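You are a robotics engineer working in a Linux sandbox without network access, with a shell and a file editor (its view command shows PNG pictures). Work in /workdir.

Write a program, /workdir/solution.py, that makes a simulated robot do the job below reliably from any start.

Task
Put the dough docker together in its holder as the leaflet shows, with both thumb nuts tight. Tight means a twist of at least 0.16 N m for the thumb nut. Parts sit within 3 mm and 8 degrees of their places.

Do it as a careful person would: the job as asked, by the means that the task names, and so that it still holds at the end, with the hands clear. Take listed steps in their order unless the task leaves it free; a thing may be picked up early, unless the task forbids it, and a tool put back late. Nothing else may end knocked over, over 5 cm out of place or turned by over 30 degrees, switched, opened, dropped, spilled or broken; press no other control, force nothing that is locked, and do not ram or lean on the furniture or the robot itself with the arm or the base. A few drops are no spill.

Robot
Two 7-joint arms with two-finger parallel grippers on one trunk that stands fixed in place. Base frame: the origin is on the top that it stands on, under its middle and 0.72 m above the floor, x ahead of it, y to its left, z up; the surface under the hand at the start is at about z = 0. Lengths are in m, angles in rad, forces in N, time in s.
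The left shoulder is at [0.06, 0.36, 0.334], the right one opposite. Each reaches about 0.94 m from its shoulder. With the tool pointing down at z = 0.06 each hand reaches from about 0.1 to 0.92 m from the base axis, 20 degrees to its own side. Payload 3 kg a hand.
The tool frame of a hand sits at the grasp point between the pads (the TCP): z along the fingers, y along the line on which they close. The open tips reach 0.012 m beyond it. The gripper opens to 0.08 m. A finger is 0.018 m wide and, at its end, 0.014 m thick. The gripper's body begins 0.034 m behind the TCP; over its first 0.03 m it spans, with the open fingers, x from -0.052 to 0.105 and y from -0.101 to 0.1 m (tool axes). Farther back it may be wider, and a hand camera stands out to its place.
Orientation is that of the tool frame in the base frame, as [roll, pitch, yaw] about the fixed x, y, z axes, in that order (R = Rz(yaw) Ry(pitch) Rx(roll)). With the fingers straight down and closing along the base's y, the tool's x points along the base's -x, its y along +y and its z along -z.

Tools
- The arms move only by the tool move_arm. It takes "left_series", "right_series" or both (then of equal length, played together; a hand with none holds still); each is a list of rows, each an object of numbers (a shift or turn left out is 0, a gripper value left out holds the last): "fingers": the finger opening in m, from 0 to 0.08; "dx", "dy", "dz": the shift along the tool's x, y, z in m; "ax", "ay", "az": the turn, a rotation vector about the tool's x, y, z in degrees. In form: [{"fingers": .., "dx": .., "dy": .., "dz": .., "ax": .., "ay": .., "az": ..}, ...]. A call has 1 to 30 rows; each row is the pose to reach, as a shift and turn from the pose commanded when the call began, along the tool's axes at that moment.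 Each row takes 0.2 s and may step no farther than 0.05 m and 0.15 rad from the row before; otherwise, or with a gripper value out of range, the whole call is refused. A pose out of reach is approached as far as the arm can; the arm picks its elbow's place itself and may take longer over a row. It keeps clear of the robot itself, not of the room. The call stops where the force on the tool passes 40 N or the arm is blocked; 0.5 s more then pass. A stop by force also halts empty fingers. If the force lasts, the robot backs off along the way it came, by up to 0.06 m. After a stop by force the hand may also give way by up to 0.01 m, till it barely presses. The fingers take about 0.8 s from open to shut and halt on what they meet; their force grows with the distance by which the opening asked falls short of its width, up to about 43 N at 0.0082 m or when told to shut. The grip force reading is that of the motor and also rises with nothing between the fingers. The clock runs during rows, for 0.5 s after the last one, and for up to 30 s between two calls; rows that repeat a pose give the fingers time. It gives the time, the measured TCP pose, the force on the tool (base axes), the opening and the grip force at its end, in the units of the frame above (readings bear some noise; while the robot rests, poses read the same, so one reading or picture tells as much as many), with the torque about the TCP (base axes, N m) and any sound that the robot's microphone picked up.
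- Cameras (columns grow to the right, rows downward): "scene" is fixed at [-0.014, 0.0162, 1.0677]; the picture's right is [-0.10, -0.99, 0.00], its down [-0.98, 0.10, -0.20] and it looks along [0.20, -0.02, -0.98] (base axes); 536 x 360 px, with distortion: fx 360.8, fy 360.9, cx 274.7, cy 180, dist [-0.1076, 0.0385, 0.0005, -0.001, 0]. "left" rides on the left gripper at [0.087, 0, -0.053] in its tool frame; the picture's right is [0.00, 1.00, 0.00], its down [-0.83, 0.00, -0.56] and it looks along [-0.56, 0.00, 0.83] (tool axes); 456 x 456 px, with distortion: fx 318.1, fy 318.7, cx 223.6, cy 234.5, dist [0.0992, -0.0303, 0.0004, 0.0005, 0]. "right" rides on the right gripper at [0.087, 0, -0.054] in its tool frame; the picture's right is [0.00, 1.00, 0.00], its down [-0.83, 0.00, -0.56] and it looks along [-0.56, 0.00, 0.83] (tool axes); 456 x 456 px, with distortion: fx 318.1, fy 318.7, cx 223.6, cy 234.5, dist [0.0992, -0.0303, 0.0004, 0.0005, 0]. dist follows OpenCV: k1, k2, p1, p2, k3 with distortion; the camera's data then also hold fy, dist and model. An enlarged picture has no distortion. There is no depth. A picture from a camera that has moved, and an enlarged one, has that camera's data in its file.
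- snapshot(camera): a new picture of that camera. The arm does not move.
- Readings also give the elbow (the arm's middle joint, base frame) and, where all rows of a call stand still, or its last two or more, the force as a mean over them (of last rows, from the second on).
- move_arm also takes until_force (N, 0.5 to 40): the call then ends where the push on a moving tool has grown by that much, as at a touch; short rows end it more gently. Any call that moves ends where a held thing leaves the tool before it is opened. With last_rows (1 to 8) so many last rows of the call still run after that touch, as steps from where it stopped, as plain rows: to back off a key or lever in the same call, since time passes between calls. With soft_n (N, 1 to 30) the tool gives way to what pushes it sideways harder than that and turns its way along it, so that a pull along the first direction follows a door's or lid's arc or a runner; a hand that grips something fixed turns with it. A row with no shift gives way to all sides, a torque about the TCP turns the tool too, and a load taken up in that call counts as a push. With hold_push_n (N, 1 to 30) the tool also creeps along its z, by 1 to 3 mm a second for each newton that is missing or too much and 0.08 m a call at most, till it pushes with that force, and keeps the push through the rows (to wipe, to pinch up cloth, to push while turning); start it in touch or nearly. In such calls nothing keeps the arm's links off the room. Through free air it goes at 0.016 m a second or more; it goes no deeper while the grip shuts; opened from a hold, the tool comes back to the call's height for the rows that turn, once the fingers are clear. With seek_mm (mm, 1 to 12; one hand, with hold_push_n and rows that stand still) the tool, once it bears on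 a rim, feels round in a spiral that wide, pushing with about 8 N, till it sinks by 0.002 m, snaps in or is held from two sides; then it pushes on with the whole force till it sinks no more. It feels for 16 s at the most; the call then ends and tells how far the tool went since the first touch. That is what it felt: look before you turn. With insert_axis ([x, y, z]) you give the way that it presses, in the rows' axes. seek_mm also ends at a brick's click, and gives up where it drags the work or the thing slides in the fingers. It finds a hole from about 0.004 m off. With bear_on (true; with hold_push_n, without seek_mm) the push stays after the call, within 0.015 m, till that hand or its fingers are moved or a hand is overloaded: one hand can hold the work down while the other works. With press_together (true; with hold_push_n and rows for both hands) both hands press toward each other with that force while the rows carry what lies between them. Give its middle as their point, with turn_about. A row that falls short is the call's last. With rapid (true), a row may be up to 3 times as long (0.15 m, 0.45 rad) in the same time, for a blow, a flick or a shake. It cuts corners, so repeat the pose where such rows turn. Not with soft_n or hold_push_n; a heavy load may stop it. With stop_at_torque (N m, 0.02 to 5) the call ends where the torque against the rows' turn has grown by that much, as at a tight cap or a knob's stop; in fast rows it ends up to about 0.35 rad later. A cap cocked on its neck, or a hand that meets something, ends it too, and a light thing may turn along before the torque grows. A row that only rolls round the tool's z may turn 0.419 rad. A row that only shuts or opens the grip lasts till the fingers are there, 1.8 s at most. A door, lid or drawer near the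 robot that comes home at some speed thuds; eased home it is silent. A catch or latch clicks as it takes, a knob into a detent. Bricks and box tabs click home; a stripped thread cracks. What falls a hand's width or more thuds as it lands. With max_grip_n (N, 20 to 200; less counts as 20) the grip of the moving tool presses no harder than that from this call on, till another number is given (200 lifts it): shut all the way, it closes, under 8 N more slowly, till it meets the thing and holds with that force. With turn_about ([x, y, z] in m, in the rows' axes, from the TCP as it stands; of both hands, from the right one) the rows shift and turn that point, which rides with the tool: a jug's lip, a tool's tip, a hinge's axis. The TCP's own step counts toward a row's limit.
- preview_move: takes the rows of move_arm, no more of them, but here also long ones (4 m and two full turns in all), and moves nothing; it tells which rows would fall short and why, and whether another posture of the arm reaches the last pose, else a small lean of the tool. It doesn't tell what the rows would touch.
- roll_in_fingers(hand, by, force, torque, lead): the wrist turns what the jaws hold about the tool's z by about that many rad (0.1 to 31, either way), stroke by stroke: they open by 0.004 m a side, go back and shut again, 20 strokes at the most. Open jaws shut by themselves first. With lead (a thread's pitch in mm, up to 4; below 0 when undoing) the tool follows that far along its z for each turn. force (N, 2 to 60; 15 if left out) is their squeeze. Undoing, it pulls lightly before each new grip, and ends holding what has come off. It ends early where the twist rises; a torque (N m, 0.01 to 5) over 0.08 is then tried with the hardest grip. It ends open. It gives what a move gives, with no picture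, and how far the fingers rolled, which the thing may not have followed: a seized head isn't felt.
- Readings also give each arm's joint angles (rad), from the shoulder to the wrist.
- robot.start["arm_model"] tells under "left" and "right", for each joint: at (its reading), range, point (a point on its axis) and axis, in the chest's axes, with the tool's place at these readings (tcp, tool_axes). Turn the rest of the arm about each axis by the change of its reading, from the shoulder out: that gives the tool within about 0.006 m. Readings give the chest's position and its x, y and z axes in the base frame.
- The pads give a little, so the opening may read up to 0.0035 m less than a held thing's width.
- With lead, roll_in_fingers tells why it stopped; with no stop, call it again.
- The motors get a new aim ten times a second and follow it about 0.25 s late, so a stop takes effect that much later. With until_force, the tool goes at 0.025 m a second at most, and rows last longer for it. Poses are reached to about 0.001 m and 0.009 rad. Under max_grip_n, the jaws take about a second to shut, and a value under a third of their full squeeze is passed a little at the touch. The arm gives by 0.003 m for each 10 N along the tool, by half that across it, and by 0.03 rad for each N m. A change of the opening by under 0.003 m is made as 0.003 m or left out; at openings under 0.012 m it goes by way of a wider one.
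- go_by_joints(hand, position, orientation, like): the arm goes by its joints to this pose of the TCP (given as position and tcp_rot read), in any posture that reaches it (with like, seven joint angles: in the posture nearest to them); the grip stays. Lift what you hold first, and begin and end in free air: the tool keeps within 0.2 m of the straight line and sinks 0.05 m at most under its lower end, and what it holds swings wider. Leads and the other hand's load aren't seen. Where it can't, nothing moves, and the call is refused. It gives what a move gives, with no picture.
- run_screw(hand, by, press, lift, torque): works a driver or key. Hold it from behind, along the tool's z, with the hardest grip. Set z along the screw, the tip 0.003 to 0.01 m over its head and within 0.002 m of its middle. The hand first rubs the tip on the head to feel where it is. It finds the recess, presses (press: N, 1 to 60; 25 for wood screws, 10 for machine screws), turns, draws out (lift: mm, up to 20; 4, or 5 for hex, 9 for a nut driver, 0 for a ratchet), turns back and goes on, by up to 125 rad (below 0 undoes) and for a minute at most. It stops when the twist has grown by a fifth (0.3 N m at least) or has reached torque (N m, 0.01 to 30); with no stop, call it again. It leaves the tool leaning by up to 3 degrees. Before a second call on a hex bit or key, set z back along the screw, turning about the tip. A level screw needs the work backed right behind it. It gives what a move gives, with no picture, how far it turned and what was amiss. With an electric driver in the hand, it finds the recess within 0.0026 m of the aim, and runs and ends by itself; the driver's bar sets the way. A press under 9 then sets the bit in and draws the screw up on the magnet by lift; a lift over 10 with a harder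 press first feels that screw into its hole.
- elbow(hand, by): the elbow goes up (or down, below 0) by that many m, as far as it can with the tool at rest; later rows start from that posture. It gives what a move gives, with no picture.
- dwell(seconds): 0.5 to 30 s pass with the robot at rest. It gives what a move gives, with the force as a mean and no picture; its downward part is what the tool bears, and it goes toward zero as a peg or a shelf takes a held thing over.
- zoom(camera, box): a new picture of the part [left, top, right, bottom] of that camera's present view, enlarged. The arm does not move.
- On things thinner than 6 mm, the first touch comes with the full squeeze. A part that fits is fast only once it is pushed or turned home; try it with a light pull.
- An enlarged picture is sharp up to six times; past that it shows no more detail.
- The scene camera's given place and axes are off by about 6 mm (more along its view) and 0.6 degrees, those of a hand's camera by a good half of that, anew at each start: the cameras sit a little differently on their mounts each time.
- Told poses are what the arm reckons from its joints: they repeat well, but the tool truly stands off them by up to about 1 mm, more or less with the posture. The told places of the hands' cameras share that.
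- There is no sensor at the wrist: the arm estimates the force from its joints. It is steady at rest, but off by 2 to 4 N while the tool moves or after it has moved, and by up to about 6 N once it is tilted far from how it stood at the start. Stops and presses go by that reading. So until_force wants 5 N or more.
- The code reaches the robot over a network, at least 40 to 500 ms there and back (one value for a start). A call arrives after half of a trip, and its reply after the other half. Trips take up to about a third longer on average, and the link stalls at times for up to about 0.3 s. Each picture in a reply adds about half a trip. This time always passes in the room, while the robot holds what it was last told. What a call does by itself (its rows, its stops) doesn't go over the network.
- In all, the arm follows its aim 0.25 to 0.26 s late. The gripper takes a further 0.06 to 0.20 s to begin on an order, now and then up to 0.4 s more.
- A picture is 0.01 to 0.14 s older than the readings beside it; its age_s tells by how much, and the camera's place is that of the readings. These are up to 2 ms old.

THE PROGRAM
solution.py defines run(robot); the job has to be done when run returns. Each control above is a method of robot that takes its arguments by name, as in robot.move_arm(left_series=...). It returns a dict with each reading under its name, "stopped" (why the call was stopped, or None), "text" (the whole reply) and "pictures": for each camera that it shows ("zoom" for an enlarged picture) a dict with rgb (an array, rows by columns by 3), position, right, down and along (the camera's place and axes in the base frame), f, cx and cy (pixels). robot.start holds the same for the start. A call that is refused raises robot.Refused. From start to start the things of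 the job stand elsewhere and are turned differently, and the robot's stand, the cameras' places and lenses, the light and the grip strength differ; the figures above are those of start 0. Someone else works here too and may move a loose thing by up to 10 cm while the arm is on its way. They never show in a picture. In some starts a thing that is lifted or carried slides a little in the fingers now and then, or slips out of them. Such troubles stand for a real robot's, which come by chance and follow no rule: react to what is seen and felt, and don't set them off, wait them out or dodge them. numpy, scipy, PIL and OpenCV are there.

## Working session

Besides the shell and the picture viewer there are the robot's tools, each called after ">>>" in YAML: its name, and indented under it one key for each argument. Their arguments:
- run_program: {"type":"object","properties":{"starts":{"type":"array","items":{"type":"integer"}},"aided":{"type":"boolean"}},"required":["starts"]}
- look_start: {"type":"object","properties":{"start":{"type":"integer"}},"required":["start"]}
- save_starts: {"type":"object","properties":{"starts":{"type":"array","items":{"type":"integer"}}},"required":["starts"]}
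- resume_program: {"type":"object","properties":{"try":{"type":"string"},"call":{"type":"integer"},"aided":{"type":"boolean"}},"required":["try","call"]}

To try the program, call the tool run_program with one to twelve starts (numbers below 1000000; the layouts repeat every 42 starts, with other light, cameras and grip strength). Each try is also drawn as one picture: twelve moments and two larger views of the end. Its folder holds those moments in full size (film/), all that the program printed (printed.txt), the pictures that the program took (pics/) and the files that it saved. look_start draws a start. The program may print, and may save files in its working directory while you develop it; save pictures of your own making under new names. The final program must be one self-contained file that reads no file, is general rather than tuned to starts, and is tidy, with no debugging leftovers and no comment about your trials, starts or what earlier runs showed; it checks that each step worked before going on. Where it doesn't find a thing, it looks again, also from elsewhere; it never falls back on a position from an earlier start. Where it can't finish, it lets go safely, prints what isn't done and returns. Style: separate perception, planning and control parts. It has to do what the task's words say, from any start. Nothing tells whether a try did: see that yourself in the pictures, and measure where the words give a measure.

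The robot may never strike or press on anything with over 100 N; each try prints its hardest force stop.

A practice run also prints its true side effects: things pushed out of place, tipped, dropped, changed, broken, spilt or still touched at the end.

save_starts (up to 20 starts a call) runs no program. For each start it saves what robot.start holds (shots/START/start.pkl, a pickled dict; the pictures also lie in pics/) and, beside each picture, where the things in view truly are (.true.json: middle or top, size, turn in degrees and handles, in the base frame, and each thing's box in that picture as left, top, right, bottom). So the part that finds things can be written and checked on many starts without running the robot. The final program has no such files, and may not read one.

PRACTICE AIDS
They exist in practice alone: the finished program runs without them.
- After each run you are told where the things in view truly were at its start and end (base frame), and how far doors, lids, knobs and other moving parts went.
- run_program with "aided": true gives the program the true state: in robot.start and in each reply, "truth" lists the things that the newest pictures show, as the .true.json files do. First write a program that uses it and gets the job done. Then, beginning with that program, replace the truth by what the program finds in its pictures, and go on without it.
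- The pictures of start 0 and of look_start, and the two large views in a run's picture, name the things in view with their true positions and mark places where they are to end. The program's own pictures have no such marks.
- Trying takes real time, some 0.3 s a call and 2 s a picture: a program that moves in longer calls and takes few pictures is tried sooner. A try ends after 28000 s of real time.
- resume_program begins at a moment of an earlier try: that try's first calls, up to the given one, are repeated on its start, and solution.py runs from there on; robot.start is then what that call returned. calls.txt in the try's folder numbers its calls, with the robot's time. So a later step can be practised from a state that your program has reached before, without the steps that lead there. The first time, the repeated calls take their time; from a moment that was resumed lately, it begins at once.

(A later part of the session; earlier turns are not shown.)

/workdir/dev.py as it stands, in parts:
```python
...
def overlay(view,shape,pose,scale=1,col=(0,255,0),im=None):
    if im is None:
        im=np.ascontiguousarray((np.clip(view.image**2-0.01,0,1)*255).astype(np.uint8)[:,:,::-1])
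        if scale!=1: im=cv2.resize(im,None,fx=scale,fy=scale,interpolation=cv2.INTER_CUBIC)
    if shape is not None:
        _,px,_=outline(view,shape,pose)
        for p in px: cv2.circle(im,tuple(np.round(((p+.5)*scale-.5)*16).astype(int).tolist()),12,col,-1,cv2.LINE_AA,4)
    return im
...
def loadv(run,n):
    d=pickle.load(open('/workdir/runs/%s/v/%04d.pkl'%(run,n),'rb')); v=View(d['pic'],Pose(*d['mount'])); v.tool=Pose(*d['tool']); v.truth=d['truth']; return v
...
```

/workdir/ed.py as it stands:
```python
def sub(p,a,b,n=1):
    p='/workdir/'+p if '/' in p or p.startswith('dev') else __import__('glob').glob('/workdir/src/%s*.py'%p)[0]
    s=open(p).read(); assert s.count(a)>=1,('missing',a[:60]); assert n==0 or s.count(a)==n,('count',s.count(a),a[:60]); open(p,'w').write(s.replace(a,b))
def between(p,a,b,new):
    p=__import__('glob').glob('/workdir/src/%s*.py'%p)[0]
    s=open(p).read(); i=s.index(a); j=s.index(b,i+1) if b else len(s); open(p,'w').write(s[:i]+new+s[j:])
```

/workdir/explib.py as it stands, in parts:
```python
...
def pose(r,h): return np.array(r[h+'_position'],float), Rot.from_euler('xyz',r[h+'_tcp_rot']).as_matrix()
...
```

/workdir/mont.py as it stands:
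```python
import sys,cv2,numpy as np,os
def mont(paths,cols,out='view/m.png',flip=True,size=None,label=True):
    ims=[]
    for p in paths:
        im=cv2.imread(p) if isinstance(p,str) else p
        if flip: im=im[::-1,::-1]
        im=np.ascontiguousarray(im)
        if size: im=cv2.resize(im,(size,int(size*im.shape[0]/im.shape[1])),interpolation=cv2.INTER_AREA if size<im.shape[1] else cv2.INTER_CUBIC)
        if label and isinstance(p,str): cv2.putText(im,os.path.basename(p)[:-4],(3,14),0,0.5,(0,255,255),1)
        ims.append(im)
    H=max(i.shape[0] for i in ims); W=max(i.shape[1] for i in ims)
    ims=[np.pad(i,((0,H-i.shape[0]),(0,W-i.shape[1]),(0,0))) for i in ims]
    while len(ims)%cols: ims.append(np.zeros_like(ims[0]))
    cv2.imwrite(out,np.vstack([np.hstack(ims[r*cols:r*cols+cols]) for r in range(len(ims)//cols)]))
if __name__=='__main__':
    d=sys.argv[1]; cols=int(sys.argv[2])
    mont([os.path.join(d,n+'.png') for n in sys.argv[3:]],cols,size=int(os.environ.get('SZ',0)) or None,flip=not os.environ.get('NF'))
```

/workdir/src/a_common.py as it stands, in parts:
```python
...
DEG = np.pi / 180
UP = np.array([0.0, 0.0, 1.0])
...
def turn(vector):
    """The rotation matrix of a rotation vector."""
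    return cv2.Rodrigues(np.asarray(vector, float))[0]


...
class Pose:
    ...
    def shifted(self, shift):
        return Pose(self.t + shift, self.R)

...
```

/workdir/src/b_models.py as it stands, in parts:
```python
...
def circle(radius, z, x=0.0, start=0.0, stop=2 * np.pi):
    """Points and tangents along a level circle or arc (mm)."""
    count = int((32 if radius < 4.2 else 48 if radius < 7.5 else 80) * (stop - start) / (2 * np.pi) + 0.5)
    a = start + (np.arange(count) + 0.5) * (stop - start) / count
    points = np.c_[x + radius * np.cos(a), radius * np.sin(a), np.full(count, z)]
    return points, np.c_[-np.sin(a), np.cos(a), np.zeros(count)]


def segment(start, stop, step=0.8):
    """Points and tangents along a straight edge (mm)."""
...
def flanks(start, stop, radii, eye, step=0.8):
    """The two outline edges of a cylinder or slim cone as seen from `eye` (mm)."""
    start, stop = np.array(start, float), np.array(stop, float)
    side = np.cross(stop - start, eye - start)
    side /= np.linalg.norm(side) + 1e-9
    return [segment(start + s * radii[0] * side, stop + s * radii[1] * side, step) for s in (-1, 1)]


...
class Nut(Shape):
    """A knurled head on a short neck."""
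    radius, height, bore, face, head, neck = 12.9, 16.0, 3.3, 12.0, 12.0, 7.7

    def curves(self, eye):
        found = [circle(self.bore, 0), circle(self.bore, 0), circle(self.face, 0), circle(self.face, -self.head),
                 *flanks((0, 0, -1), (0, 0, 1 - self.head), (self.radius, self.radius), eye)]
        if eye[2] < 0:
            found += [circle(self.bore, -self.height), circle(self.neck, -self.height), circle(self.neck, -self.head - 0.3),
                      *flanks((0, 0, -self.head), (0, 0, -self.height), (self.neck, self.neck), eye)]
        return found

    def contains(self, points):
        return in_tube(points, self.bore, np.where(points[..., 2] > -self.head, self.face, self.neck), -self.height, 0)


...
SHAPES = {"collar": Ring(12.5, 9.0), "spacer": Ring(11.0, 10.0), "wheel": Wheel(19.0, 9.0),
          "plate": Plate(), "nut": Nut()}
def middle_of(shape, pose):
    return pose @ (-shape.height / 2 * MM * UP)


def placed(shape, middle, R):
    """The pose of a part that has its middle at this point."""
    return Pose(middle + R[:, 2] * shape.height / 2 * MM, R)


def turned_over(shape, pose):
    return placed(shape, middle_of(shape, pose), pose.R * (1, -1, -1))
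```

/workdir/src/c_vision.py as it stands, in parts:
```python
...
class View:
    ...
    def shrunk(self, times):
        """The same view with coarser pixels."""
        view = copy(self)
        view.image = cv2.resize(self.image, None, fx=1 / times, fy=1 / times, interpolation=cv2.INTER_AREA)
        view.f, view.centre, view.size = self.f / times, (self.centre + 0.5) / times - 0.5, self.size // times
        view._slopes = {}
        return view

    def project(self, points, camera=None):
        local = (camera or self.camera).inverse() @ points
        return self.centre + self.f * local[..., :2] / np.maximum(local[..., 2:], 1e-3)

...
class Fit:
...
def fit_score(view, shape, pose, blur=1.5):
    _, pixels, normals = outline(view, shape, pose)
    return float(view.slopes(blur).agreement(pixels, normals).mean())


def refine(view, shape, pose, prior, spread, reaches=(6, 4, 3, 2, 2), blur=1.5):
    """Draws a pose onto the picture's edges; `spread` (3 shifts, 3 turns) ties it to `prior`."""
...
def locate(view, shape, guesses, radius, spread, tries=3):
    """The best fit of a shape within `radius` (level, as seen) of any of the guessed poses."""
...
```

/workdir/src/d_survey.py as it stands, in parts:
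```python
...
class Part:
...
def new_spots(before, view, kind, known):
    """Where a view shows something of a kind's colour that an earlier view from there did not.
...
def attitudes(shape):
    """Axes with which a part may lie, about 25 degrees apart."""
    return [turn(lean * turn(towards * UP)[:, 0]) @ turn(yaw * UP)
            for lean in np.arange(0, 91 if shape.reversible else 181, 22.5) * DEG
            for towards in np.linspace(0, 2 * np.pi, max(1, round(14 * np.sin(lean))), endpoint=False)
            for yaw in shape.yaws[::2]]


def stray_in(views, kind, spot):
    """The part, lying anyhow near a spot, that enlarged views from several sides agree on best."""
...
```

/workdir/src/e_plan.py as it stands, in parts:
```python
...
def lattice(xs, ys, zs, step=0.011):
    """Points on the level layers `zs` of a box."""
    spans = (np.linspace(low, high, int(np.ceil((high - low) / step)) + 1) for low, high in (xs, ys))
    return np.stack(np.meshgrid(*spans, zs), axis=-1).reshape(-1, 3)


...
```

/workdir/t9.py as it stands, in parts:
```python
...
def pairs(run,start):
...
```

```bash
cd /workdir && cat src/c_vision.py; cat dev.py t6.py t9.py
```

```text
# ======================================================================================
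# Perception: pictures, and fitting a shape to one
# ======================================================================================

class View:
    """An undistorted picture of a hand camera; `mount` corrects the camera's told pose."""

    def __init__(self, picture, mount):
        self.image = np.sqrt(np.asarray(picture["rgb"], np.float32) / 255 + 0.01)
        self.f = float(picture["f"])
        self.centre = np.array([picture["cx"], picture["cy"]], float)
        u, _, v = np.linalg.svd(np.c_[picture["right"], picture["down"], picture["along"]])
        self.told = Pose(picture["position"], u @ v)
        self.camera = self.told @ mount
        self.size = np.array(self.image.shape[1::-1])
        self._slopes = {}

    def shrunk(self, times):
        """The same view with coarser pixels."""
        view = copy(self)
        view.image = cv2.resize(self.image, None, fx=1 / times, fy=1 / times, interpolation=cv2.INTER_AREA)
        view.f, view.centre, view.size = self.f / times, (self.centre + 0.5) / times - 0.5, self.size // times
        view._slopes = {}
        return view

    def project(self, points, camera=None):
        local = (camera or self.camera).inverse() @ points
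        return self.centre + self.f * local[..., :2] / np.maximum(local[..., 2:], 1e-3)

    def pixel_size(self, point):
        return (self.camera.inverse() @ point)[2] / self.f

    def inside(self, pixels, border=2):
        return np.all((pixels >= border) & (pixels <= self.size - 1 - border), axis=-1)

    def rays(self, pixels):
        flat = (np.asarray(pixels, float) - self.centre) / self.f
        return np.concatenate([flat, np.ones_like(flat[..., :1])], axis=-1) @ self.camera.R.T

    def on_level(self, pixels, z):
        """Where the sight lines of pixels meet the level plane at height z."""
        rays = self.rays(pixels)
        return self.camera.t + rays * (z - self.camera.t[2]) / rays[..., 2:]

    def plane_map(self, z):
        """The homography from (x, y) on the level plane at height z to pixels."""
        lens = np.array([[self.f, 0, self.centre[0]], [0, self.f, self.centre[1]], [0, 0, 1]])
        world = self.camera.inverse()
        return lens @ np.c_[world.R[:, :2], world @ (z * UP)]

    @cached_property
    def tints(self):
        """Redness, blueness and brightness of each pixel as logarithms, against those of the grey top."""
        logs = 2 * np.log(cv2.GaussianBlur(self.image, (0, 0), 0.7))
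        tints = np.dstack([logs[..., 0] - logs[..., 1], logs[..., 2] - logs[..., 1], logs.mean(axis=2)])
        some = tints[::4, ::4].reshape(-1, 3)
        chroma = np.hypot(some[:, 0], some[:, 1])
        return tints - np.median(some[chroma <= np.quantile(chroma, 0.7)], axis=0)

    def slopes(self, blur):
        if blur not in self._slopes:
            self._slopes[blur] = Slopes(self.image, blur)
        return self._slopes[blur]


def sample(image, pixels):
    pixels = np.asarray(pixels, np.float32).reshape(len(pixels), -1, 2)
    return cv2.remap(image, pixels, None, cv2.INTER_LINEAR, borderMode=cv2.BORDER_CONSTANT)


class Slopes:
    """The colour gradients of a picture.

    `field` holds each pixel's edge direction as a doubled angle, near unit length on any clear
    edge and near zero in grain, so that it depends on neither light nor the sign of the contrast.
    """

    def __init__(self, image, blur, valid=None):
        smooth = cv2.GaussianBlur(image, (0, 0), blur)
        self.dx, self.dy = (cv2.Scharr(smooth, cv2.CV_32F, *order, scale=blur / 32) for order in ((1, 0), (0, 1)))
        xx, yy, xy = ((a * b).sum(axis=2) for a, b in ((self.dx, self.dx), (self.dy, self.dy), (self.dx, self.dy)))
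        energy = xx + yy
        self.grain = 8 * float(np.quantile(energy if valid is None else energy[valid], 0.3)) + 2e-5
        self.field = np.dstack([xx - yy, 2 * xy]) / (energy + self.grain)[..., None]

    def agreement(self, pixels, normals):
        """How well the picture's edges run like a model's: 1 at best, about 0 by chance."""
        return (sample(self.field, pixels)[:, 0] * doubled(normals)).sum(axis=1)

    def nearest_edges(self, pixels, normals, reach):
        """For each point, the offset of the likeliest edge along its normal, and a weight."""
        steps = np.arange(-np.ceil(reach) - 1, np.ceil(reach) + 2)
        probes = pixels[:, None] + steps[:, None] * normals[:, None]
        dx, dy = sample(self.dx, probes), sample(self.dy, probes)
        nx, ny = normals[:, 0, None, None], normals[:, 1, None, None]
        across, along = ((dx * nx + dy * ny) ** 2).sum(axis=2), ((dy * nx - dx * ny) ** 2).sum(axis=2)
        before, here, after = (np.sqrt(across[:, i:len(steps) - 2 + i]) for i in range(3))
        clear = (across / (across + 4 * along + self.grain))[:, 1:-1] * ((here >= before) & (here > after))
        best = np.argmax(clear * here ** 0.3 * np.exp(-0.5 * (steps[1:-1] / (0.6 * reach)) ** 2), axis=1)
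        before, here, after, weight = (a[np.arange(len(best)), best] for a in (before, here, after, clear))
        fraction = 0.5 * (after - before) / np.maximum(2 * here - before - after, 1e-9)
        return steps[1:-1][best] + np.clip(fraction, -0.5, 0.5), weight


def doubled(normals):
    return np.c_[normals[:, 0] ** 2 - normals[:, 1] ** 2, 2 * normals[:, 0] * normals[:, 1]]


def outline(view, shape, pose):
    """The shape's edge points in the picture: their places in space, pixels and unit normals."""
    if shape.reversible and (view.camera.t - middle_of(shape, pose)) @ pose.R[:, 2] < 0:
        pose = turned_over(shape, pose)
    points, tangents = shape.edges(pose.inverse() @ view.camera.t)
    points, tangents = pose @ points, tangents @ pose.R.T
    pixels = view.project(points)
    along = view.project(points + 1e-4 * tangents) - pixels
    normals = along[:, ::-1] * (-1, 1) / (np.linalg.norm(along, axis=1, keepdims=True) + 1e-12)
    return points, pixels, normals


def match_map(field, pixels, normals, anchor):
    """The mean agreement of an outline, for its anchor put on each pixel of an edge field."""
    offsets = pixels - anchor
    low = np.minimum(np.floor(offsets.min(axis=0)), 0).astype(int)
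    size = np.maximum(np.floor(offsets.max(axis=0)), 0).astype(int) - low + 2
    corner = np.floor(offsets).astype(int)
    part = offsets - corner
    kernel = np.zeros((size[1], size[0], 2), np.float32)
    for step in ((0, 0), (0, 1), (1, 0), (1, 1)):
        share = np.prod(np.where(step, part, 1 - part), axis=1, keepdims=True)
        column, row = (corner + step - low).T
        np.add.at(kernel, (row, column), share * doubled(normals) / len(pixels))
    return sum(cv2.filter2D(np.ascontiguousarray(field[..., i]), -1, kernel[..., i], anchor=tuple((-low).tolist()),
                            borderType=cv2.BORDER_CONSTANT) for i in range(2))


@dataclass
class Fit:
    pose: Pose
    score: float


def fit_score(view, shape, pose, blur=1.5):
    _, pixels, normals = outline(view, shape, pose)
    return float(view.slopes(blur).agreement(pixels, normals).mean())


def refine(view, shape, pose, prior, spread, reaches=(6, 4, 3, 2, 2), blur=1.5):
    """Draws a pose onto the picture's edges; `spread` (3 shifts, 3 turns) ties it to `prior`."""
    for reach in reaches:
        points, pixels, normals = outline(view, shape, pose)
        offsets, weights = view.slopes(blur).nearest_edges(pixels, normals, reach)
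        weights = weights * view.inside(pixels, reach + 2) * 40 / len(points)
        moves = [np.broadcast_to(axis, points.shape) for axis in np.eye(3)]
        moves += [np.cross(axis, points - pose.t) for axis in np.eye(3)]
        jacobian = np.array([((view.project(points + 1e-5 * m) - pixels) * normals).sum(axis=1) for m in moves]).T / 1e-5
        drift = np.r_[pose.t - prior.t, turn_vector(pose.R @ prior.R.T)]
        stiffness = np.diag(np.asarray(spread, float) ** -2)
        step = np.zeros(6)
        for _ in range(4):
            trust = weights / (1 + ((offsets - jacobian @ step) / (0.35 * reach)) ** 2)
            weighted = jacobian.T * trust
            step = np.linalg.solve(weighted @ jacobian + stiffness, weighted @ offsets - stiffness @ drift)
        pose = pose.turned(step[3:]).shifted(step[:3])
    return Fit(pose, fit_score(view, shape, pose, blur))


def locate(view, shape, guesses, radius, spread, tries=3):
    """The best fit of a shape within `radius` (level, as seen) of any of the guessed poses."""
    pixel = view.pixel_size(guesses[0].t)
    shrink = int(np.clip(round(0.25 * MM / pixel), 1, 3))
    field = Slopes(cv2.resize(view.image, None, fx=1 / shrink, fy=1 / shrink, interpolation=cv2.INTER_AREA), 1.0).field
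    grid = np.dstack(np.meshgrid(np.arange(field.shape[1]), np.arange(field.shape[0]))) * shrink + (shrink - 1) / 2
    starts = []
    for guess in guesses:
        _, pixels, normals = outline(view, shape, guess)
        anchor = view.project(guess.t)
        scores = match_map(field, pixels / shrink, normals, anchor / shrink)
        scores[np.linalg.norm(grid - anchor, axis=2) > radius / pixel + shrink] = -1
        peaks = (scores == cv2.dilate(scores, np.ones((3, 3), np.uint8))) & (scores > max(0.75 * scores.max(), -1))
        starts += [(score, guess, spot) for score, spot in zip(scores[peaks], grid[peaks])]
    fits = [Fit(guesses[0], -1.0)]
    for _, guess, spot in sorted(starts, key=lambda start: -start[0])[:tries]:
        moved = Pose(view.on_level(spot, guess.t[2]), guess.R)
        fits.append(refine(view, shape, moved, moved, spread))
    return max(fits, key=lambda fit: fit.score)


def find_frame(view, shape, guess, rough):
    """A fit of the frame near a guess that is good or `rough`; its score is that of the stud that fits worse."""
    yaws = np.arange(-12, 13, 3) * DEG if rough else (0.0,)
    for radius in (0.025, 0.012) if rough else (0.012,):
        middle = guess @ np.array([STUD_SPAN * MM / 2, 0, 0])
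        guesses = [guess.turned(yaw * UP, middle) for yaw in yaws]
        guess = locate(view, shape, guesses, radius, (0.01, 0.01, 0.004, 0.02, 0.02, 0.1)).pose
    return Fit(guess, min(fit_score(view, stud, guess @ Pose(at * MM)) for stud, at in shape.studs))


def calibrate(views, frames):
    """The mount of a camera and the frame's pose, from single fits of the frame in several views."""
    marks = np.array([[x, 0, z] for x in (0, STUD_SPAN) for z in (0, -Stud.LENGTH)]) * MM
    seen = [view.project(frame @ marks) for view, frame in zip(views, frames)]

    def poses(x):
        return Pose(x[:3], turn(x[3:6])), frames[0].turned(x[9:]).shifted(x[6:9])

    def misses(x):
        mount, frame = poses(x)
        off = [(view.project(frame @ marks, view.told @ mount) - pixels).ravel() * view.pixel_size(frame.t) / (0.2 * MM)
               for view, pixels in zip(views, seen)]
        return np.concatenate(off + [x[:3] / (4 * MM), x[3:6] / (0.4 * DEG)])

    solved = least_squares(misses, np.zeros(12), loss="soft_l1", x_scale=1e-3)
    return *poses(solved.x), 0.2 * MM * float(np.median(np.abs(solved.fun[:-6])))
import glob,pickle,numpy as np,cv2,sys,os
for _f in sorted(glob.glob('/workdir/src/*.py')): exec(compile(open(_f).read(),_f,'exec'))
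from mont import mont
def overlay(view,shape,pose,scale=1,col=(0,255,0),im=None):
    if im is None:
        im=np.ascontiguousarray((np.clip(view.image**2-0.01,0,1)*255).astype(np.uint8)[:,:,::-1])
        if scale!=1: im=cv2.resize(im,None,fx=scale,fy=scale,interpolation=cv2.INTER_CUBIC)
    if shape is not None:
        _,px,_=outline(view,shape,pose)
        for p in px: cv2.circle(im,tuple(np.round(((p+.5)*scale-.5)*16).astype(int).tolist()),12,col,-1,cv2.LINE_AA,4)
    return im
def undist(p):
    if 'dist' not in p: return p
    K=np.array([[p['f'],0,p['cx']],[0,p['fy'],p['cy']],[0,0,1]]); K2=np.array([[330.9,0,224.0],[0,330.9,234.2],[0,0,1]])
    q=dict(p); q['rgb']=cv2.undistort(p['rgb'],K,np.array(p['dist']),None,K2); q.update(f=330.9,cx=224.0,cy=234.2); return q
def loadv(run,n):
    d=pickle.load(open('/workdir/runs/%s/v/%04d.pkl'%(run,n),'rb')); v=View(d['pic'],Pose(*d['mount'])); v.tool=Pose(*d['tool']); v.truth=d['truth']; return v
class FakeRobot:
    class Refused(Exception): pass
    def __init__(s,start): s.start=pickle.load(open('/workdir/shots/%d/start.pkl'%start,'rb'))
from dev import *
import re
def rebuild(run,start):
    log=open('runs/%s/dev.log'%run).read()
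    b=Bench(FakeRobot(start))
    for side,t,r,f,y in re.findall(r'calibrate_camera (\w+) \[(.*?)\] \[(.*?)\] frame \[(.*?)\] y(\S+)',log):
        b.hands[side].mount=Pose(np.array(t.split(),float)*MM,turn(np.array(r.split(),float)*DEG))
        b.frame=upright(np.array(f.split(','),float)*MM,float(y)*DEG)
    if os.path.exists('runs/%s/bench.pkl'%run):
        d=pickle.load(open('runs/%s/bench.pkl'%run,'rb')); b.columns=cKDTree(d['columns']); b.parts=[Part(k,Pose(t,R),s) for k,t,R,s in d['parts']]; return b
    ns=sorted(int(f[-8:-4]) for f in glob.glob('runs/%s/v/*.pkl'%run))[:18]
    views=[loadv(run,n) for n in ns]
    for i,v in enumerate(views): v.camera=v.told@b.hands[STATIONS[i//3][0]].mount
    raised=np.vstack([raised_points(views[i:i+3]) for i in range(0,18,3)])
    known = robot_blocks(b.models.values()) + holder_blocks(b.frame, 0.0)
    b.note(parts_in_all(views))
    b.columns = cKDTree(columns_under(raised, known + [block_of(part) for part in b.parts if part.score > 0.8]))
    pickle.dump(dict(frame=(b.frame.t, b.frame.R), columns=b.columns.data, parts=[(p.kind, p.pose.t, p.pose.R, p.score) for p in b.parts]), open('runs/%s/bench.pkl'%run, "wb"))
    return b
def topmap(b,extra=None):
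    im=np.full((900,1400,3),255,np.uint8)
    P=lambda p:(int(700-p[1]*1000),int(800-p[0]*1000))
    C=b.columns.data; C=C[C[:,2]>0]
    for c in C[np.argsort(C[:,2])]:
        col=cv2.applyColorMap(np.uint8([[min(255,c[2]*900)]]),cv2.COLORMAP_JET)[0,0].tolist(); cv2.circle(im,P(c),3,col,-1)
    for p in b.parts: cv2.circle(im,P(p.pose.t),int(block_of(p).radius*1000),(0,0,0),1); cv2.putText(im,p.kind[:2],P(p.pose.t),0,.4,(0,0,0))
    for q in ((-0.044,-.039),(-0.044,.039),(.206,.039),(.206,-.039),(0,0),(.052,0)): cv2.circle(im,P(b.frame@np.array([*q,0])),3,(0,0,0),-1)
    return im
if __name__=='__main__':
    b=rebuild('015_start17',17)
    cv2.imwrite('view/m.png',topmap(b))
    part=min(b.parts,key=lambda p:np.linalg.norm(p.pose.t[:2]-(0.478,-0.038)))
    room=b.rooms(part)['right']
    for tilt in (0,14,30,-10,-25):
        poses=[grasp_pose(part,y,tilt*DEG) for y in grasp_yaws(part)]
        print(tilt,[np.round(room.around([backed_off(p,p.t[2]+r) for p in poses],HAND_BODY)*1e3).astype(int).tolist() for r in (0,0.15)])
from t6 import *
def pairs(run,start):
    b=rebuild(run,start)
    ns=sorted(int(f[-8:-4]) for f in glob.glob('runs/%s/v/*.pkl'%run))
    firsts=[loadv(run,n) for n in ns[:18:3]]
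    for i,v in enumerate(firsts): v.camera=v.told@b.hands[STATIONS[i][0]].mount
    last={}
    for n in ns[18:]:
        v=loadv(run,n)
        for i,f in enumerate(firsts):
            if abs(v.f-f.f)<1 and np.linalg.norm(v.told.t-f.told.t)<0.008 and np.linalg.norm(turn_vector(v.told.R@f.told.R.T))<0.05: last[i]=v; v.n=n
    return b,firsts,last
def change(before,view):
    shift = before.plane_map(0.01) @ np.linalg.inv(view.plane_map(0.01))
    old = cv2.warpPerspective(before.tints, shift, before.image.shape[1::-1], flags=cv2.WARP_INVERSE_MAP|cv2.INTER_LINEAR, borderMode=cv2.BORDER_REPLICATE)
    near = np.ones((3, 3), np.uint8)
    return view.tints - np.clip(view.tints, cv2.erode(old, near), cv2.dilate(old, near))
if __name__=='__main__':
    rows=[]
    for run,s,pick in (('021_start1',1,(2,3,5)),('025_start21',21,(2,3,5))):
        b,F,L=pairs(run,s); print(run,{i:v.n for i,v in L.items()})
        r=[]
        for i in pick:
            if i not in L: r.append(np.zeros((456,912,3),np.uint8)); continue
            d=change(F[i],L[i]); m=np.dstack([np.abs(d[...,2]),np.linalg.norm(d,axis=2),np.hypot(d[...,0],d[...,1])])
            r.append(np.hstack([overlay(L[i],None,None),np.clip(m*500,0,255).astype(np.uint8)]))
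        rows.append(np.vstack(r))
    cv2.imwrite('view/m.png',np.hstack(rows))
```

```bash
cd /workdir && grep STRAY runs/027_start7/dev.log; cat > t10.py <<'E'
from t9 import *
import time
rows=[]
for run,s in (('027_start7',7),('021_start1',1),('025_start21',21),('021_start4',4)):
    try: b,F,L=pairs(run,s)
    except Exception as e: print(run,e); continue
    print(run,{i:v.n for i,v in L.items()})
    known=b.frame@lattice((-0.03,0.07),(-0.03,0.03),(0.0,-0.15),0.05)
    for i,v in L.items():
        for kind in SHAPES:
            sp=new_spots(F[i],v,kind,known)
            if sp: print('  st',i,kind,[np.round(p[:2],3).tolist() for p in sp])
E
python3 t10.py
```

```text
 370.9 STRAY 162 163 wheel [0.444, -0.104, 0.01] 18 -76.0
 370.9 STRAY 162 164 nut [0.302, -0.362, 0.013] 90 149.0
 374.0 STRAY 166 167 collar [0.344, 0.001, 0.026] 0 -103.0
 374.0 STRAY 166 168 nut [0.302, -0.362, 0.013] 90 149.0
 377.3 STRAY 170 171 collar [0.344, 0.001, 0.026] 0 -103.0
 377.3 STRAY 170 172 wheel [0.444, -0.104, 0.01] 18 -76.0
 377.3 STRAY 170 173 spacer [0.269, 0.193, 0.01] 90 -149.0
 377.3 STRAY 170 174 spacer [0.331, -0.028, 0.149] 0 68.0
 390.9 STRAY 177 178 collar [0.344, 0.001, 0.026] 0 -103.0
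 390.9 STRAY 177 179 wheel [0.444, -0.104, 0.01] 18 -76.0
 394.0 STRAY 181 182 collar [0.344, 0.001, 0.026] 0 -103.0
 396.7 STRAY 184 185 collar [0.344, 0.001, 0.026] 0 -103.0
 396.7 STRAY 184 186 spacer [0.269, 0.193, 0.01] 90 -149.0
027_start7 {0: 162, 1: 166, 2: 170, 3: 177, 4: 181, 5: 184}
  st 0 spacer [[0.422, -0.121]]
  st 0 wheel [[0.3, -0.363], [0.443, -0.104]]
  st 0 plate [[0.309, -0.359], [0.44, -0.123]]
  st 0 nut [[0.307, -0.36], [0.44, -0.119]]
  st 1 spacer [[0.008, -0.142]]
  st 1 wheel [[0.306, -0.363]]
  st 1 plate [[0.017, -0.145], [0.302, -0.359], [0.425, -0.162]]
  st 1 nut [[0.017, -0.145], [0.302, -0.359], [0.425, -0.162]]
  st 2 spacer [[0.007, -0.139], [0.269, 0.194], [0.422, -0.113]]
  st 2 wheel [[0.349, 0.096], [0.44, -0.117]]
  st 2 plate [[0.016, -0.135], [0.271, 0.185], [0.303, -0.34], [0.382, 0.046], [0.349, 0.106], [0.435, -0.115]]
  st 2 nut [[0.016, -0.135], [0.271, 0.185], [0.303, -0.34], [0.377, 0.053], [0.436, -0.115]]
  st 3 collar [[0.344, 0.006]]
  st 3 wheel [[0.371, 0.097], [0.367, 0.067], [0.389, 0.058], [0.443, -0.106]]
  st 3 plate [[0.382, 0.055], [0.37, 0.091], [0.44, -0.117], [0.446, -0.105]]
  st 3 nut [[0.38, 0.059], [0.44, -0.115]]
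  st 4 collar [[0.347, -0.003]]
  st 4 wheel [[0.372, 0.1]]
  st 4 plate [[0.384, 0.061], [0.37, 0.092]]
  st 4 nut [[0.382, 0.065]]
  st 5 collar [[0.346, 0.004]]
  st 5 spacer [[0.27, 0.193]]
  st 5 wheel [[0.366, 0.105]]
  st 5 plate [[0.27, 0.196], [0.37, 0.112], [0.35, 0.054]]
  st 5 nut [[0.27, 0.196], [0.362, 0.09]]
021_start1 {2: 478, 1: 484, 0: 490, 5: 497, 4: 503, 3: 509}
  st 2 collar [[0.214, 0.118]]
  st 2 wheel [[0.223, 0.098], [0.315, 0.024]]
  st 2 plate [[0.204, 0.117], [0.226, 0.122]]
  st 2 nut [[0.219, 0.108], [0.315, 0.024]]
  st 1 wheel [[0.316, 0.017]]
  st 1 nut [[0.316, 0.017]]
  st 5 collar [[0.216, 0.116]]
  st 5 wheel [[0.225, 0.105], [0.262, 0.35]]
  st 5 plate [[0.217, 0.127]]
  st 5 nut [[0.221, 0.115], [0.262, 0.35]]
  st 4 wheel [[0.445, -0.005]]
  st 4 nut [[0.445, -0.005]]
  st 3 wheel [[0.322, 0.024], [0.438, -0.017]]
  st 3 nut [[0.322, 0.024], [0.438, -0.017]]
025_start21 {5: 476, 3: 100, 4: 106, 2: 113, 1: 119, 0: 125}
  st 5 wheel [[0.048, 0.215], [0.384, 0.116]]
  st 5 plate [[0.024, 0.2], [0.06, 0.219], [0.199, 0.073], [0.296, 0.146], [0.341, 0.388], [0.338, 0.34]]
  st 5 nut [[0.046, 0.213], [0.201, 0.072], [0.296, 0.146], [0.341, 0.388], [0.338, 0.34], [0.384, 0.116]]
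  st 3 wheel [[0.39, 0.115]]
  st 3 nut [[0.39, 0.115]]
  st 4 wheel [[0.389, 0.118]]
  st 4 nut [[0.389, 0.118]]
  st 2 collar [[0.279, -0.014]]
  st 1 collar [[0.278, -0.012]]
021_start4 {}
```

```bash
cd /workdir && cat > t11.py <<'E'
from dev import *
import time
run='027_start7'
cases=[('wheel',(0.444,-0.104,0.01),(163,172,179)),('nut',(0.302,-0.362,0.013),(164,168)),('collar',(0.344,0.001,0.026),(167,171,178,182,185)),('spacer',(0.269,0.193,0.01),(173,186))]
ims=[]
for kind,c,ns in cases:
    V=[loadv(run,n) for n in ns]
    t=time.time(); p=stray_in(V,kind,np.array(c)*(1,1,0)+(0.005,-0.005,0.012))
    print(kind,'%.2f'%p.score,np.round(middle_of(p.shape,p.pose)-c,4),'lean %.0f'%(p.pose.lean/DEG),np.round(p.pose.R[:,2],2),'%.1fs'%(time.time()-t),[round(fit_score(v,p.shape,p.pose),2) for v in V])
    ims+=[cv2.resize(overlay(v,p.shape,p.pose),(330,330)) for v in V]
    for other in SHAPES:
        if other!=kind:
            q=stray_in(V,other,np.array(c)*(1,1,0)+(0.005,-0.005,0.012)); print('    as',other,'%.2f'%q.score)
cv2.imwrite('view/m.png',np.vstack([np.hstack(ims[i:i+4]) for i in (0,4,8)]))
E
python3 t11.py
```

```text
wheel 1.07 [ 0.0001 -0.002   0.    ] lean 18 [0.27 0.15 0.95] 3.4s [0.25, 0.61, 0.84]
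    as collar 0.54
    as spacer 0.40
    as plate 0.34
    as nut 0.43
nut 0.43 [0.0087 0.0107 0.006 ] lean 74 [-0.45 -0.85  0.27] 1.0s [0.47, 0.07]
    as collar 0.33
    as spacer 0.36
    as wheel 0.23
    as plate 0.36
collar 0.96 [ 0.     -0.003  -0.0009] lean 1 [ 0.01 -0.    1.  ] 3.0s [0.09, 0.24, 0.46, 0.88, 0.31]
    as spacer 0.60
    as wheel 0.62
    as plate 0.67
    as nut 0.72
spacer 0.84 [-0.0004 -0.0007  0.0029] lean 90 [-0.51  0.86  0.  ] 0.7s [0.78, 0.66]
    as collar 0.36
    as wheel 0.30
    as plate 0.39
    as nut 0.45
```

View /workdir/view/m.png

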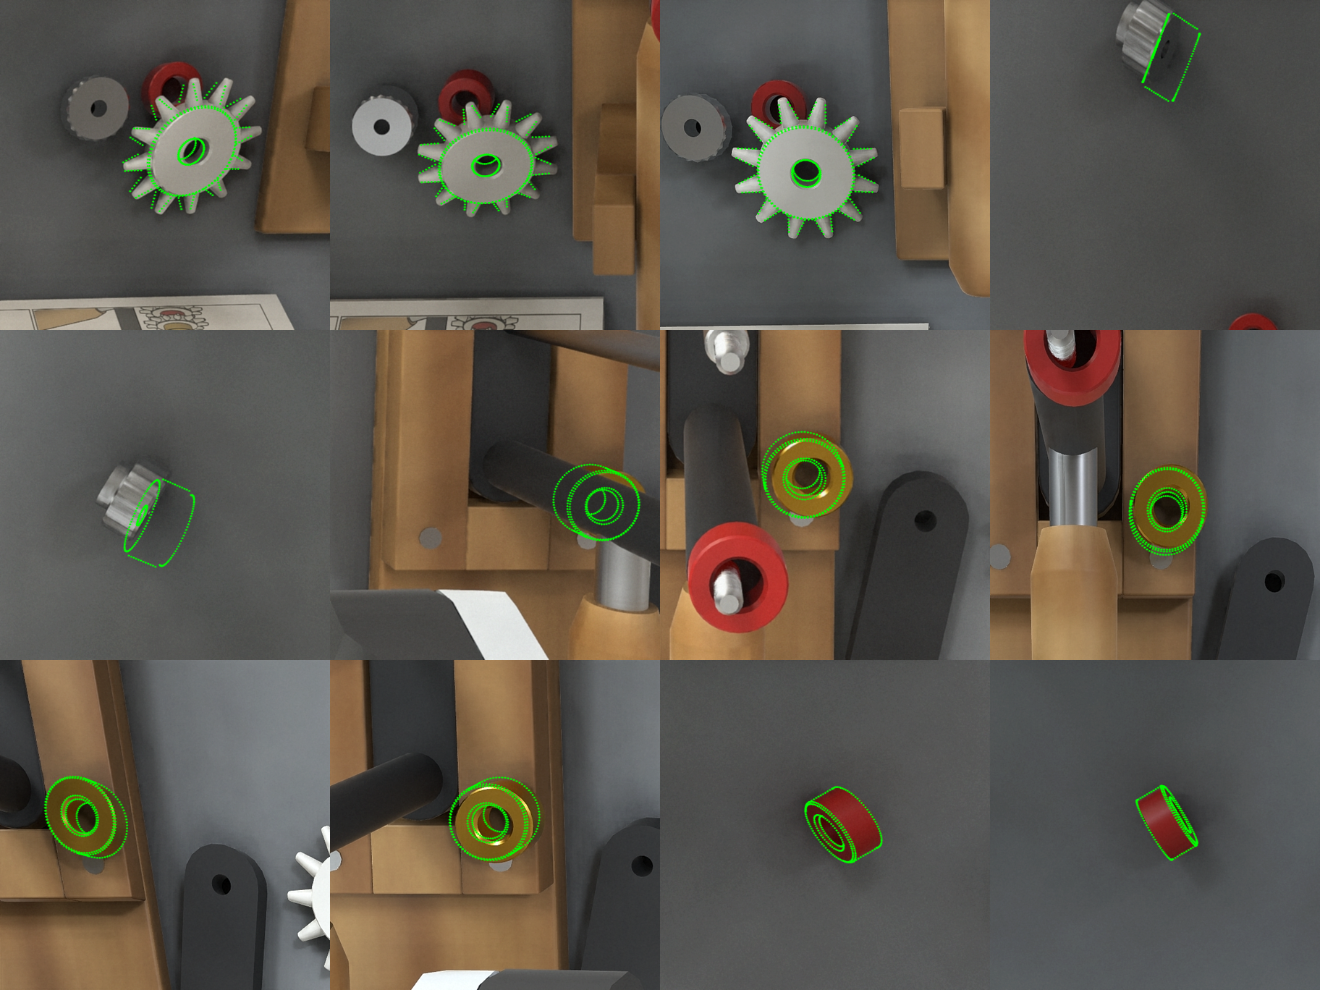

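```bash
cd /workdir && cat > t12.py <<'E'
from dev import *
run='027_start7'; sh=SHAPES['nut']; c=np.array((0.302,-0.362,0.013))
ims=[]
for n in (164,168):
    v=loadv(run,n)
    print([t for t in (v.truth or []) if 'nut' in t['name']])
    best=max((refine(v,sh,p,p,(0.003,0.003,0.001,0.1,0.1,0.1)) for p in [placed(sh,c+d,turn(y*UP)@turn([0,np.pi/2,0])) for y in np.arange(0,360,10)*DEG for d in (np.zeros(3),)]),key=lambda f:f.score)
    print(best.score,middle_of(sh,best.pose),best.pose.R[:,2])
    px=v.project(c).astype(int); s=4
    for shape in (None,sh):
        im=overlay(v,shape,best.pose,s); im=cv2.copyMakeBorder(im,400,400,400,400,0)
        x,y=px*s+400; ims.append(im[y-320:y+320,x-320:x+320])
cv2.imwrite('view/m.png',np.vstack([np.hstack(ims[:2]),np.hstack(ims[2:])]))
E
python3 t12.py
```

```text
[{'name': 'thumb nut', 'centre': [0.302, -0.362, 0.013], 'size': [0.026, 0.026, 0.016], 'yaw': 149.0, 'tilt': 90, 'foot_top_z': [-0.004, 0.03]}, {'name': 'thumb nut', 'centre': [0.428, -0.147, 0.008], 'size': [0.026, 0.026, 0.016], 'yaw': 119.0, 'tilt': 0, 'foot_top_z': [0.0, 0.016]}]
0.5294422640606569 [ 0.30116587 -0.36290761  0.01309629] [ 0.51416722  0.85768543 -0.00278673]
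[{'name': 'thumb nut', 'centre': [0.302, -0.362, 0.013], 'size': [0.026, 0.026, 0.016], 'yaw': 149.0, 'tilt': 90, 'foot_top_z': [-0.004, 0.03]}, {'name': 'thumb nut', 'centre': [0.428, -0.147, 0.008], 'size': [0.026, 0.026, 0.016], 'yaw': 119.0, 'tilt': 0, 'foot_top_z': [0.0, 0.016]}]
0.5474045458088052 [ 0.30100354 -0.36226269  0.01330554] [ 0.49210745  0.86927598 -0.04679244]
```

View /workdir/view/m.png

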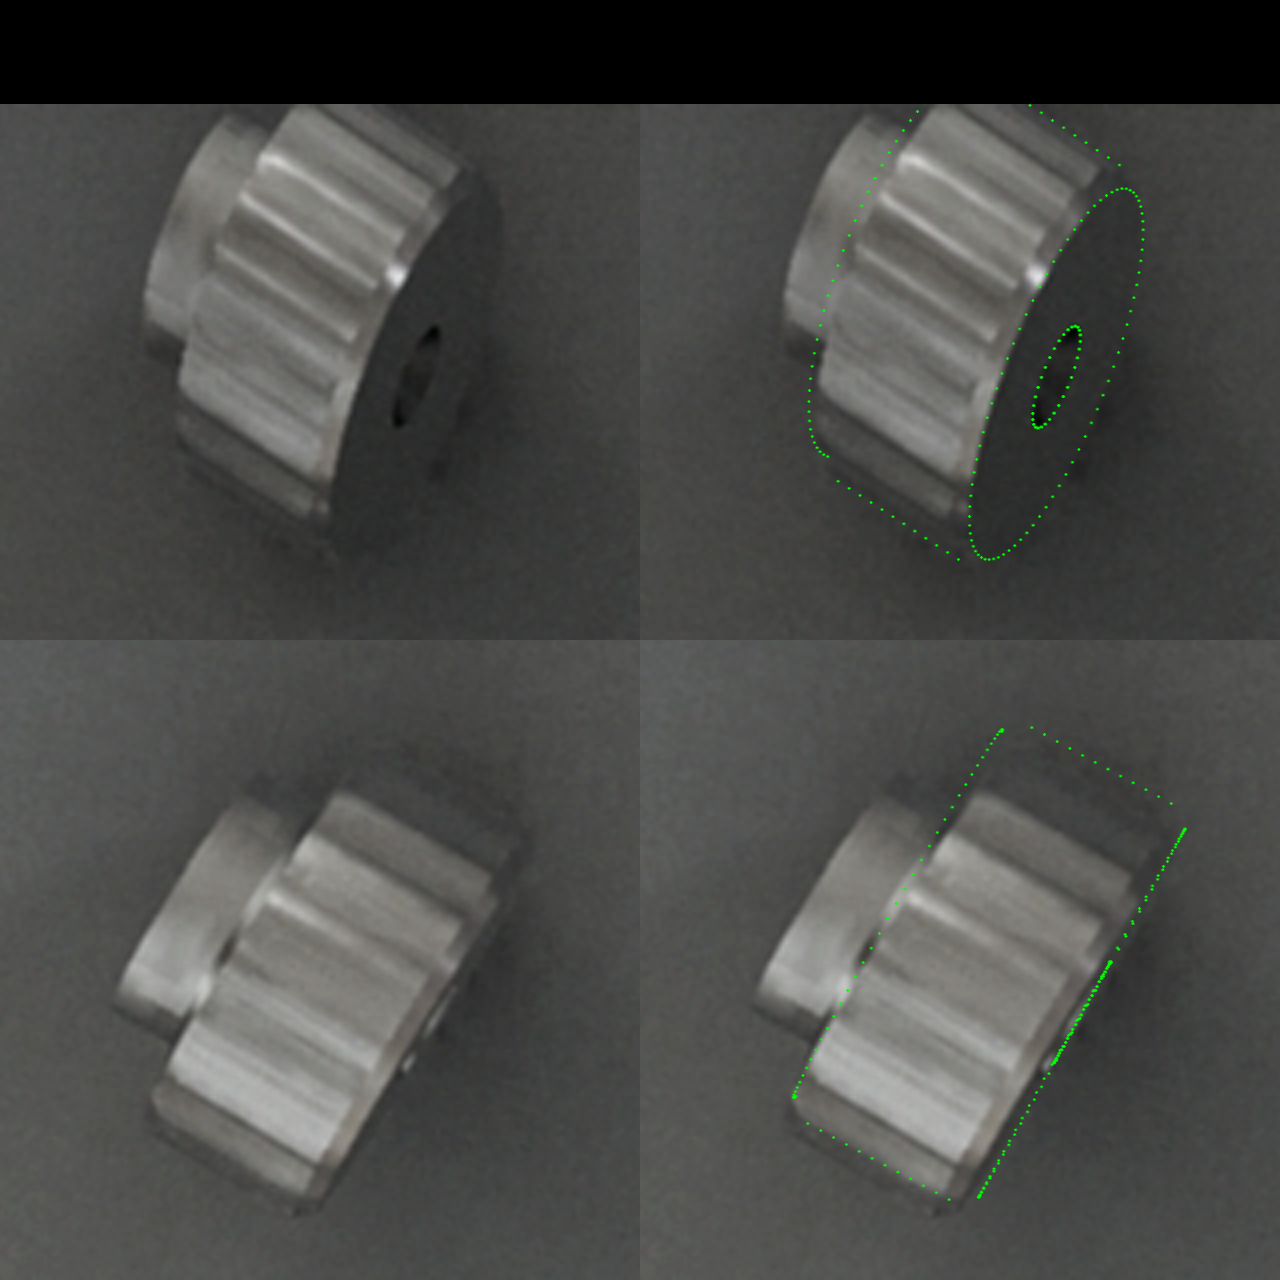

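```bash
cd /workdir && python3 - <<'E'
from ed import *
sub('b','''        if eye[2] < 0:
            found += [circle(self.bore, -self.height), circle(self.neck, -self.height), circle(self.neck, -self.head - 0.3),
                      *flanks((0, 0, -self.head), (0, 0, -self.height), (self.neck, self.neck), eye)]
''','''        if eye[2] < 0.4 * np.linalg.norm(eye):
            found += [segment((x, y, -1), (x, y, 1 - self.head), 1.2) for x, y, _ in circle(self.radius, 0)[0][::5]]
            found += [circle(self.bore, -self.height), circle(self.neck, -self.height), circle(self.neck, -self.head - 0.3),
                      *flanks((0, 0, -self.head), (0, 0, -self.height), (self.neck, self.neck), eye, 0.4)]
''')
sub('b','12.9, 16.0, 3.3, 12.0, 12.0, 7.7','12.9, 16.0, 3.3, 12.0, 11.5, 7.0')
E
python3 t12.py | grep -v name; python3 t11.py | grep -v " as"; cat ed.py
```

```text
0.5630750489630151 [ 0.30114016 -0.3628974   0.01311688] [ 0.51523439  0.85703578 -0.00481544]
0.5602096378858651 [ 0.30078435 -0.36285445  0.01325525] [ 0.53465246  0.84405866 -0.04137301]
wheel 1.07 [ 0.0001 -0.002   0.    ] lean 18 [0.27 0.15 0.95] 3.1s [0.25, 0.61, 0.84]
nut 0.37 [ 0.0013 -0.0004  0.0002] lean 48 [ 0.7  -0.25  0.67] 1.0s [0.36, 0.21]
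collar 0.96 [ 0.     -0.003  -0.0009] lean 1 [ 0.01 -0.    1.  ] 3.1s [0.09, 0.24, 0.46, 0.88, 0.31]
spacer 0.84 [-0.0004 -0.0007  0.0029] lean 90 [-0.51  0.86  0.  ] 0.7s [0.78, 0.66]
def sub(p,a,b,n=1):
    p='/workdir/'+p if '/' in p or p.startswith('dev') else __import__('glob').glob('/workdir/src/%s*.py'%p)[0]
    s=open(p).read(); assert s.count(a)>=1,('missing',a[:60]); assert n==0 or s.count(a)==n,('count',s.count(a),a[:60]); open(p,'w').write(s.replace(a,b))
def between(p,a,b,new):
    p=__import__('glob').glob('/workdir/src/%s*.py'%p)[0]
    s=open(p).read(); i=s.index(a); j=s.index(b,i+1) if b else len(s); open(p,'w').write(s[:i]+new+s[j:])
```

View /workdir/view/m.png

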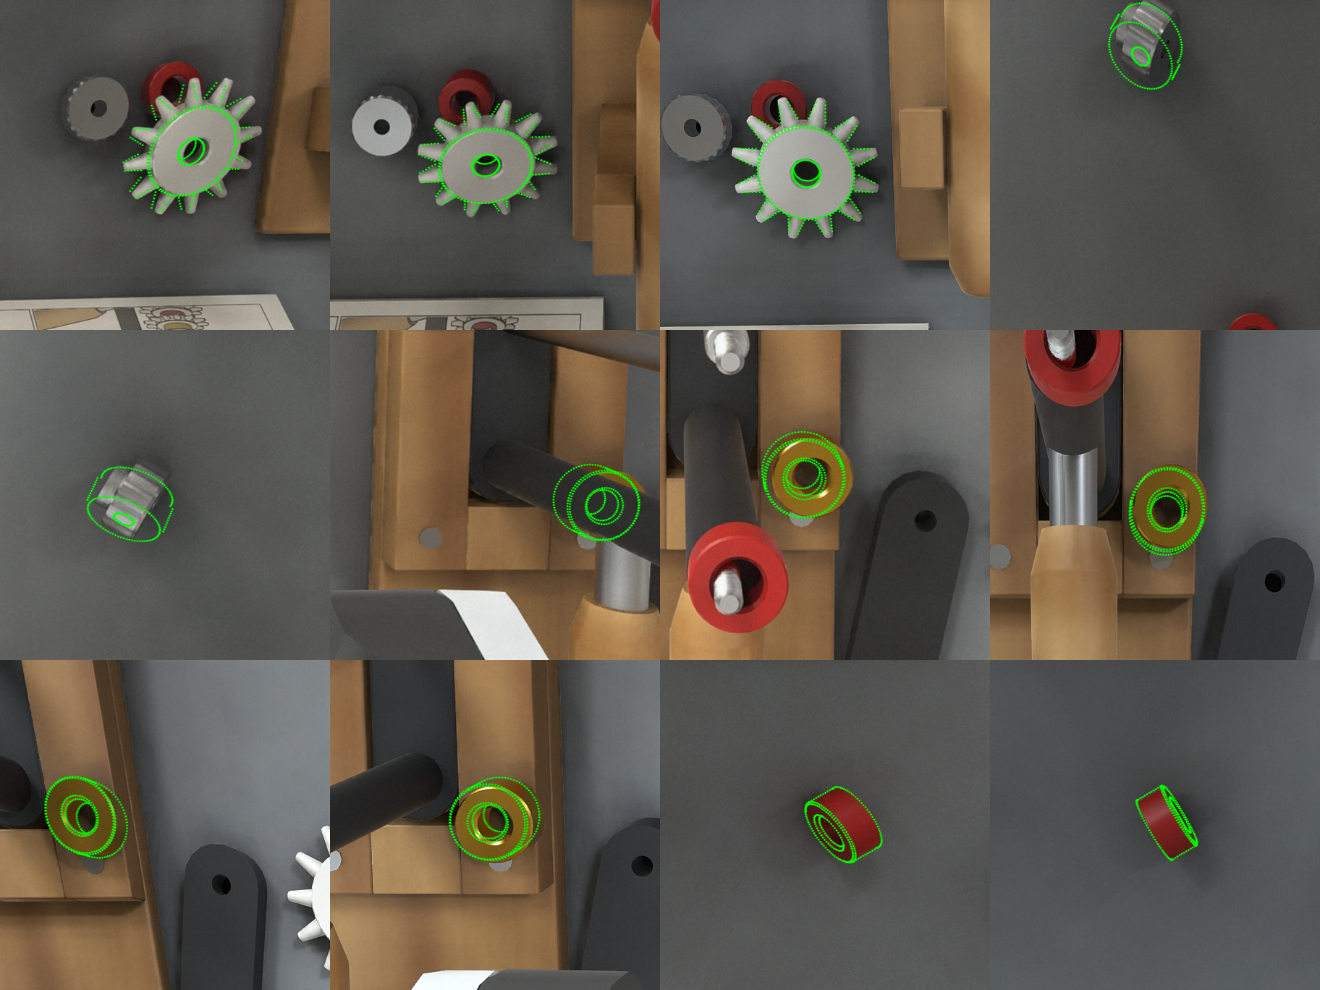

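```bash
cd /workdir && python3 - <<'E'
from ed import *
between('d','def attitudes(shape):','class Grid:','''def attitudes(shape, lean):
    """Axes with which a part may lie at this lean."""
    return [turn(lean * turn(towards * UP)[:, 0]) @ turn(yaw * UP) for yaw in shape.yaws[::2]
            for towards in np.linspace(0, 2 * np.pi, max(1, round((12 if shape.period else 30) * np.sin(lean))), endpoint=False)]


def stray_in(views, kind, spot):
    """The part, lying anyhow near a spot, that enlarged views from several sides agree on best."""
    shape, coarse, found = SHAPES[kind], [view.shrunk(2) for view in views], []
    for view in coarse:
        for lean in np.arange(0, 91 if shape.reversible else 181, 22.5) * DEG:
            guesses = [placed(shape, spot, R) for R in attitudes(shape, lean)]
            pose = locate(view, shape, guesses, 0.025, (0.005, 0.005, 0.005, 0.2, 0.2, 0.2)).pose
            middle = middle_of(shape, pose)
            sight = middle - view.camera.t
            for z in np.arange(0.004, 0.05, 0.003):
                guess = pose.shifted(sight * (z - middle[2]) / sight[2])
                found.append(Fit(guess, sum(fit_score(other, shape, guess) for other in coarse)))
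            found[-16:] = [max(found[-16:], key=lambda fit: fit.score)]
    parts = []
    for guess in sorted(found, key=lambda fit: -fit.score)[:6]:
        fits = [locate(view, shape, [guess.pose], 0.003, (0.002, 0.002, 0.001, 0.1, 0.1, 0.1)) for view in views]
        best = max(fits, key=lambda fit: fit.score).pose
        best = turned_over(shape, best) if shape.reversible and best.R[2, 2] < 0 else best
        parts.append(Part(kind, best, np.mean(sorted(fit.score for fit in fits)[-3:]) / shape.usual_score))
    return max(parts, key=lambda part: part.score)


''')
E
python3 t11.py
```

```text
wheel 1.07 [ 0.0001 -0.002   0.    ] lean 18 [0.27 0.15 0.95] 4.6s [0.25, 0.61, 0.84]
    as collar 0.55
    as spacer 0.52
    as plate 0.40
    as nut 0.52
nut 0.64 [-0.0013 -0.0008  0.0002] lean 92 [ 0.53  0.84 -0.04] 3.9s [0.5, 0.6]
    as collar 0.43
    as spacer 0.42
    as wheel 0.26
    as plate 0.29
collar 0.96 [ 0.     -0.003  -0.0009] lean 1 [0.01 0.   1.  ] 6.2s [0.09, 0.24, 0.47, 0.88, 0.31]
    as spacer 0.59
    as wheel 0.56
    as plate 0.61
    as nut 0.73
spacer 0.84 [-0.0004 -0.0006  0.0028] lean 90 [-0.51  0.86  0.  ] 2.4s [0.77, 0.68]
    as collar 0.51
    as wheel 0.24
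    as plate 0.32
    as nut 0.54
```

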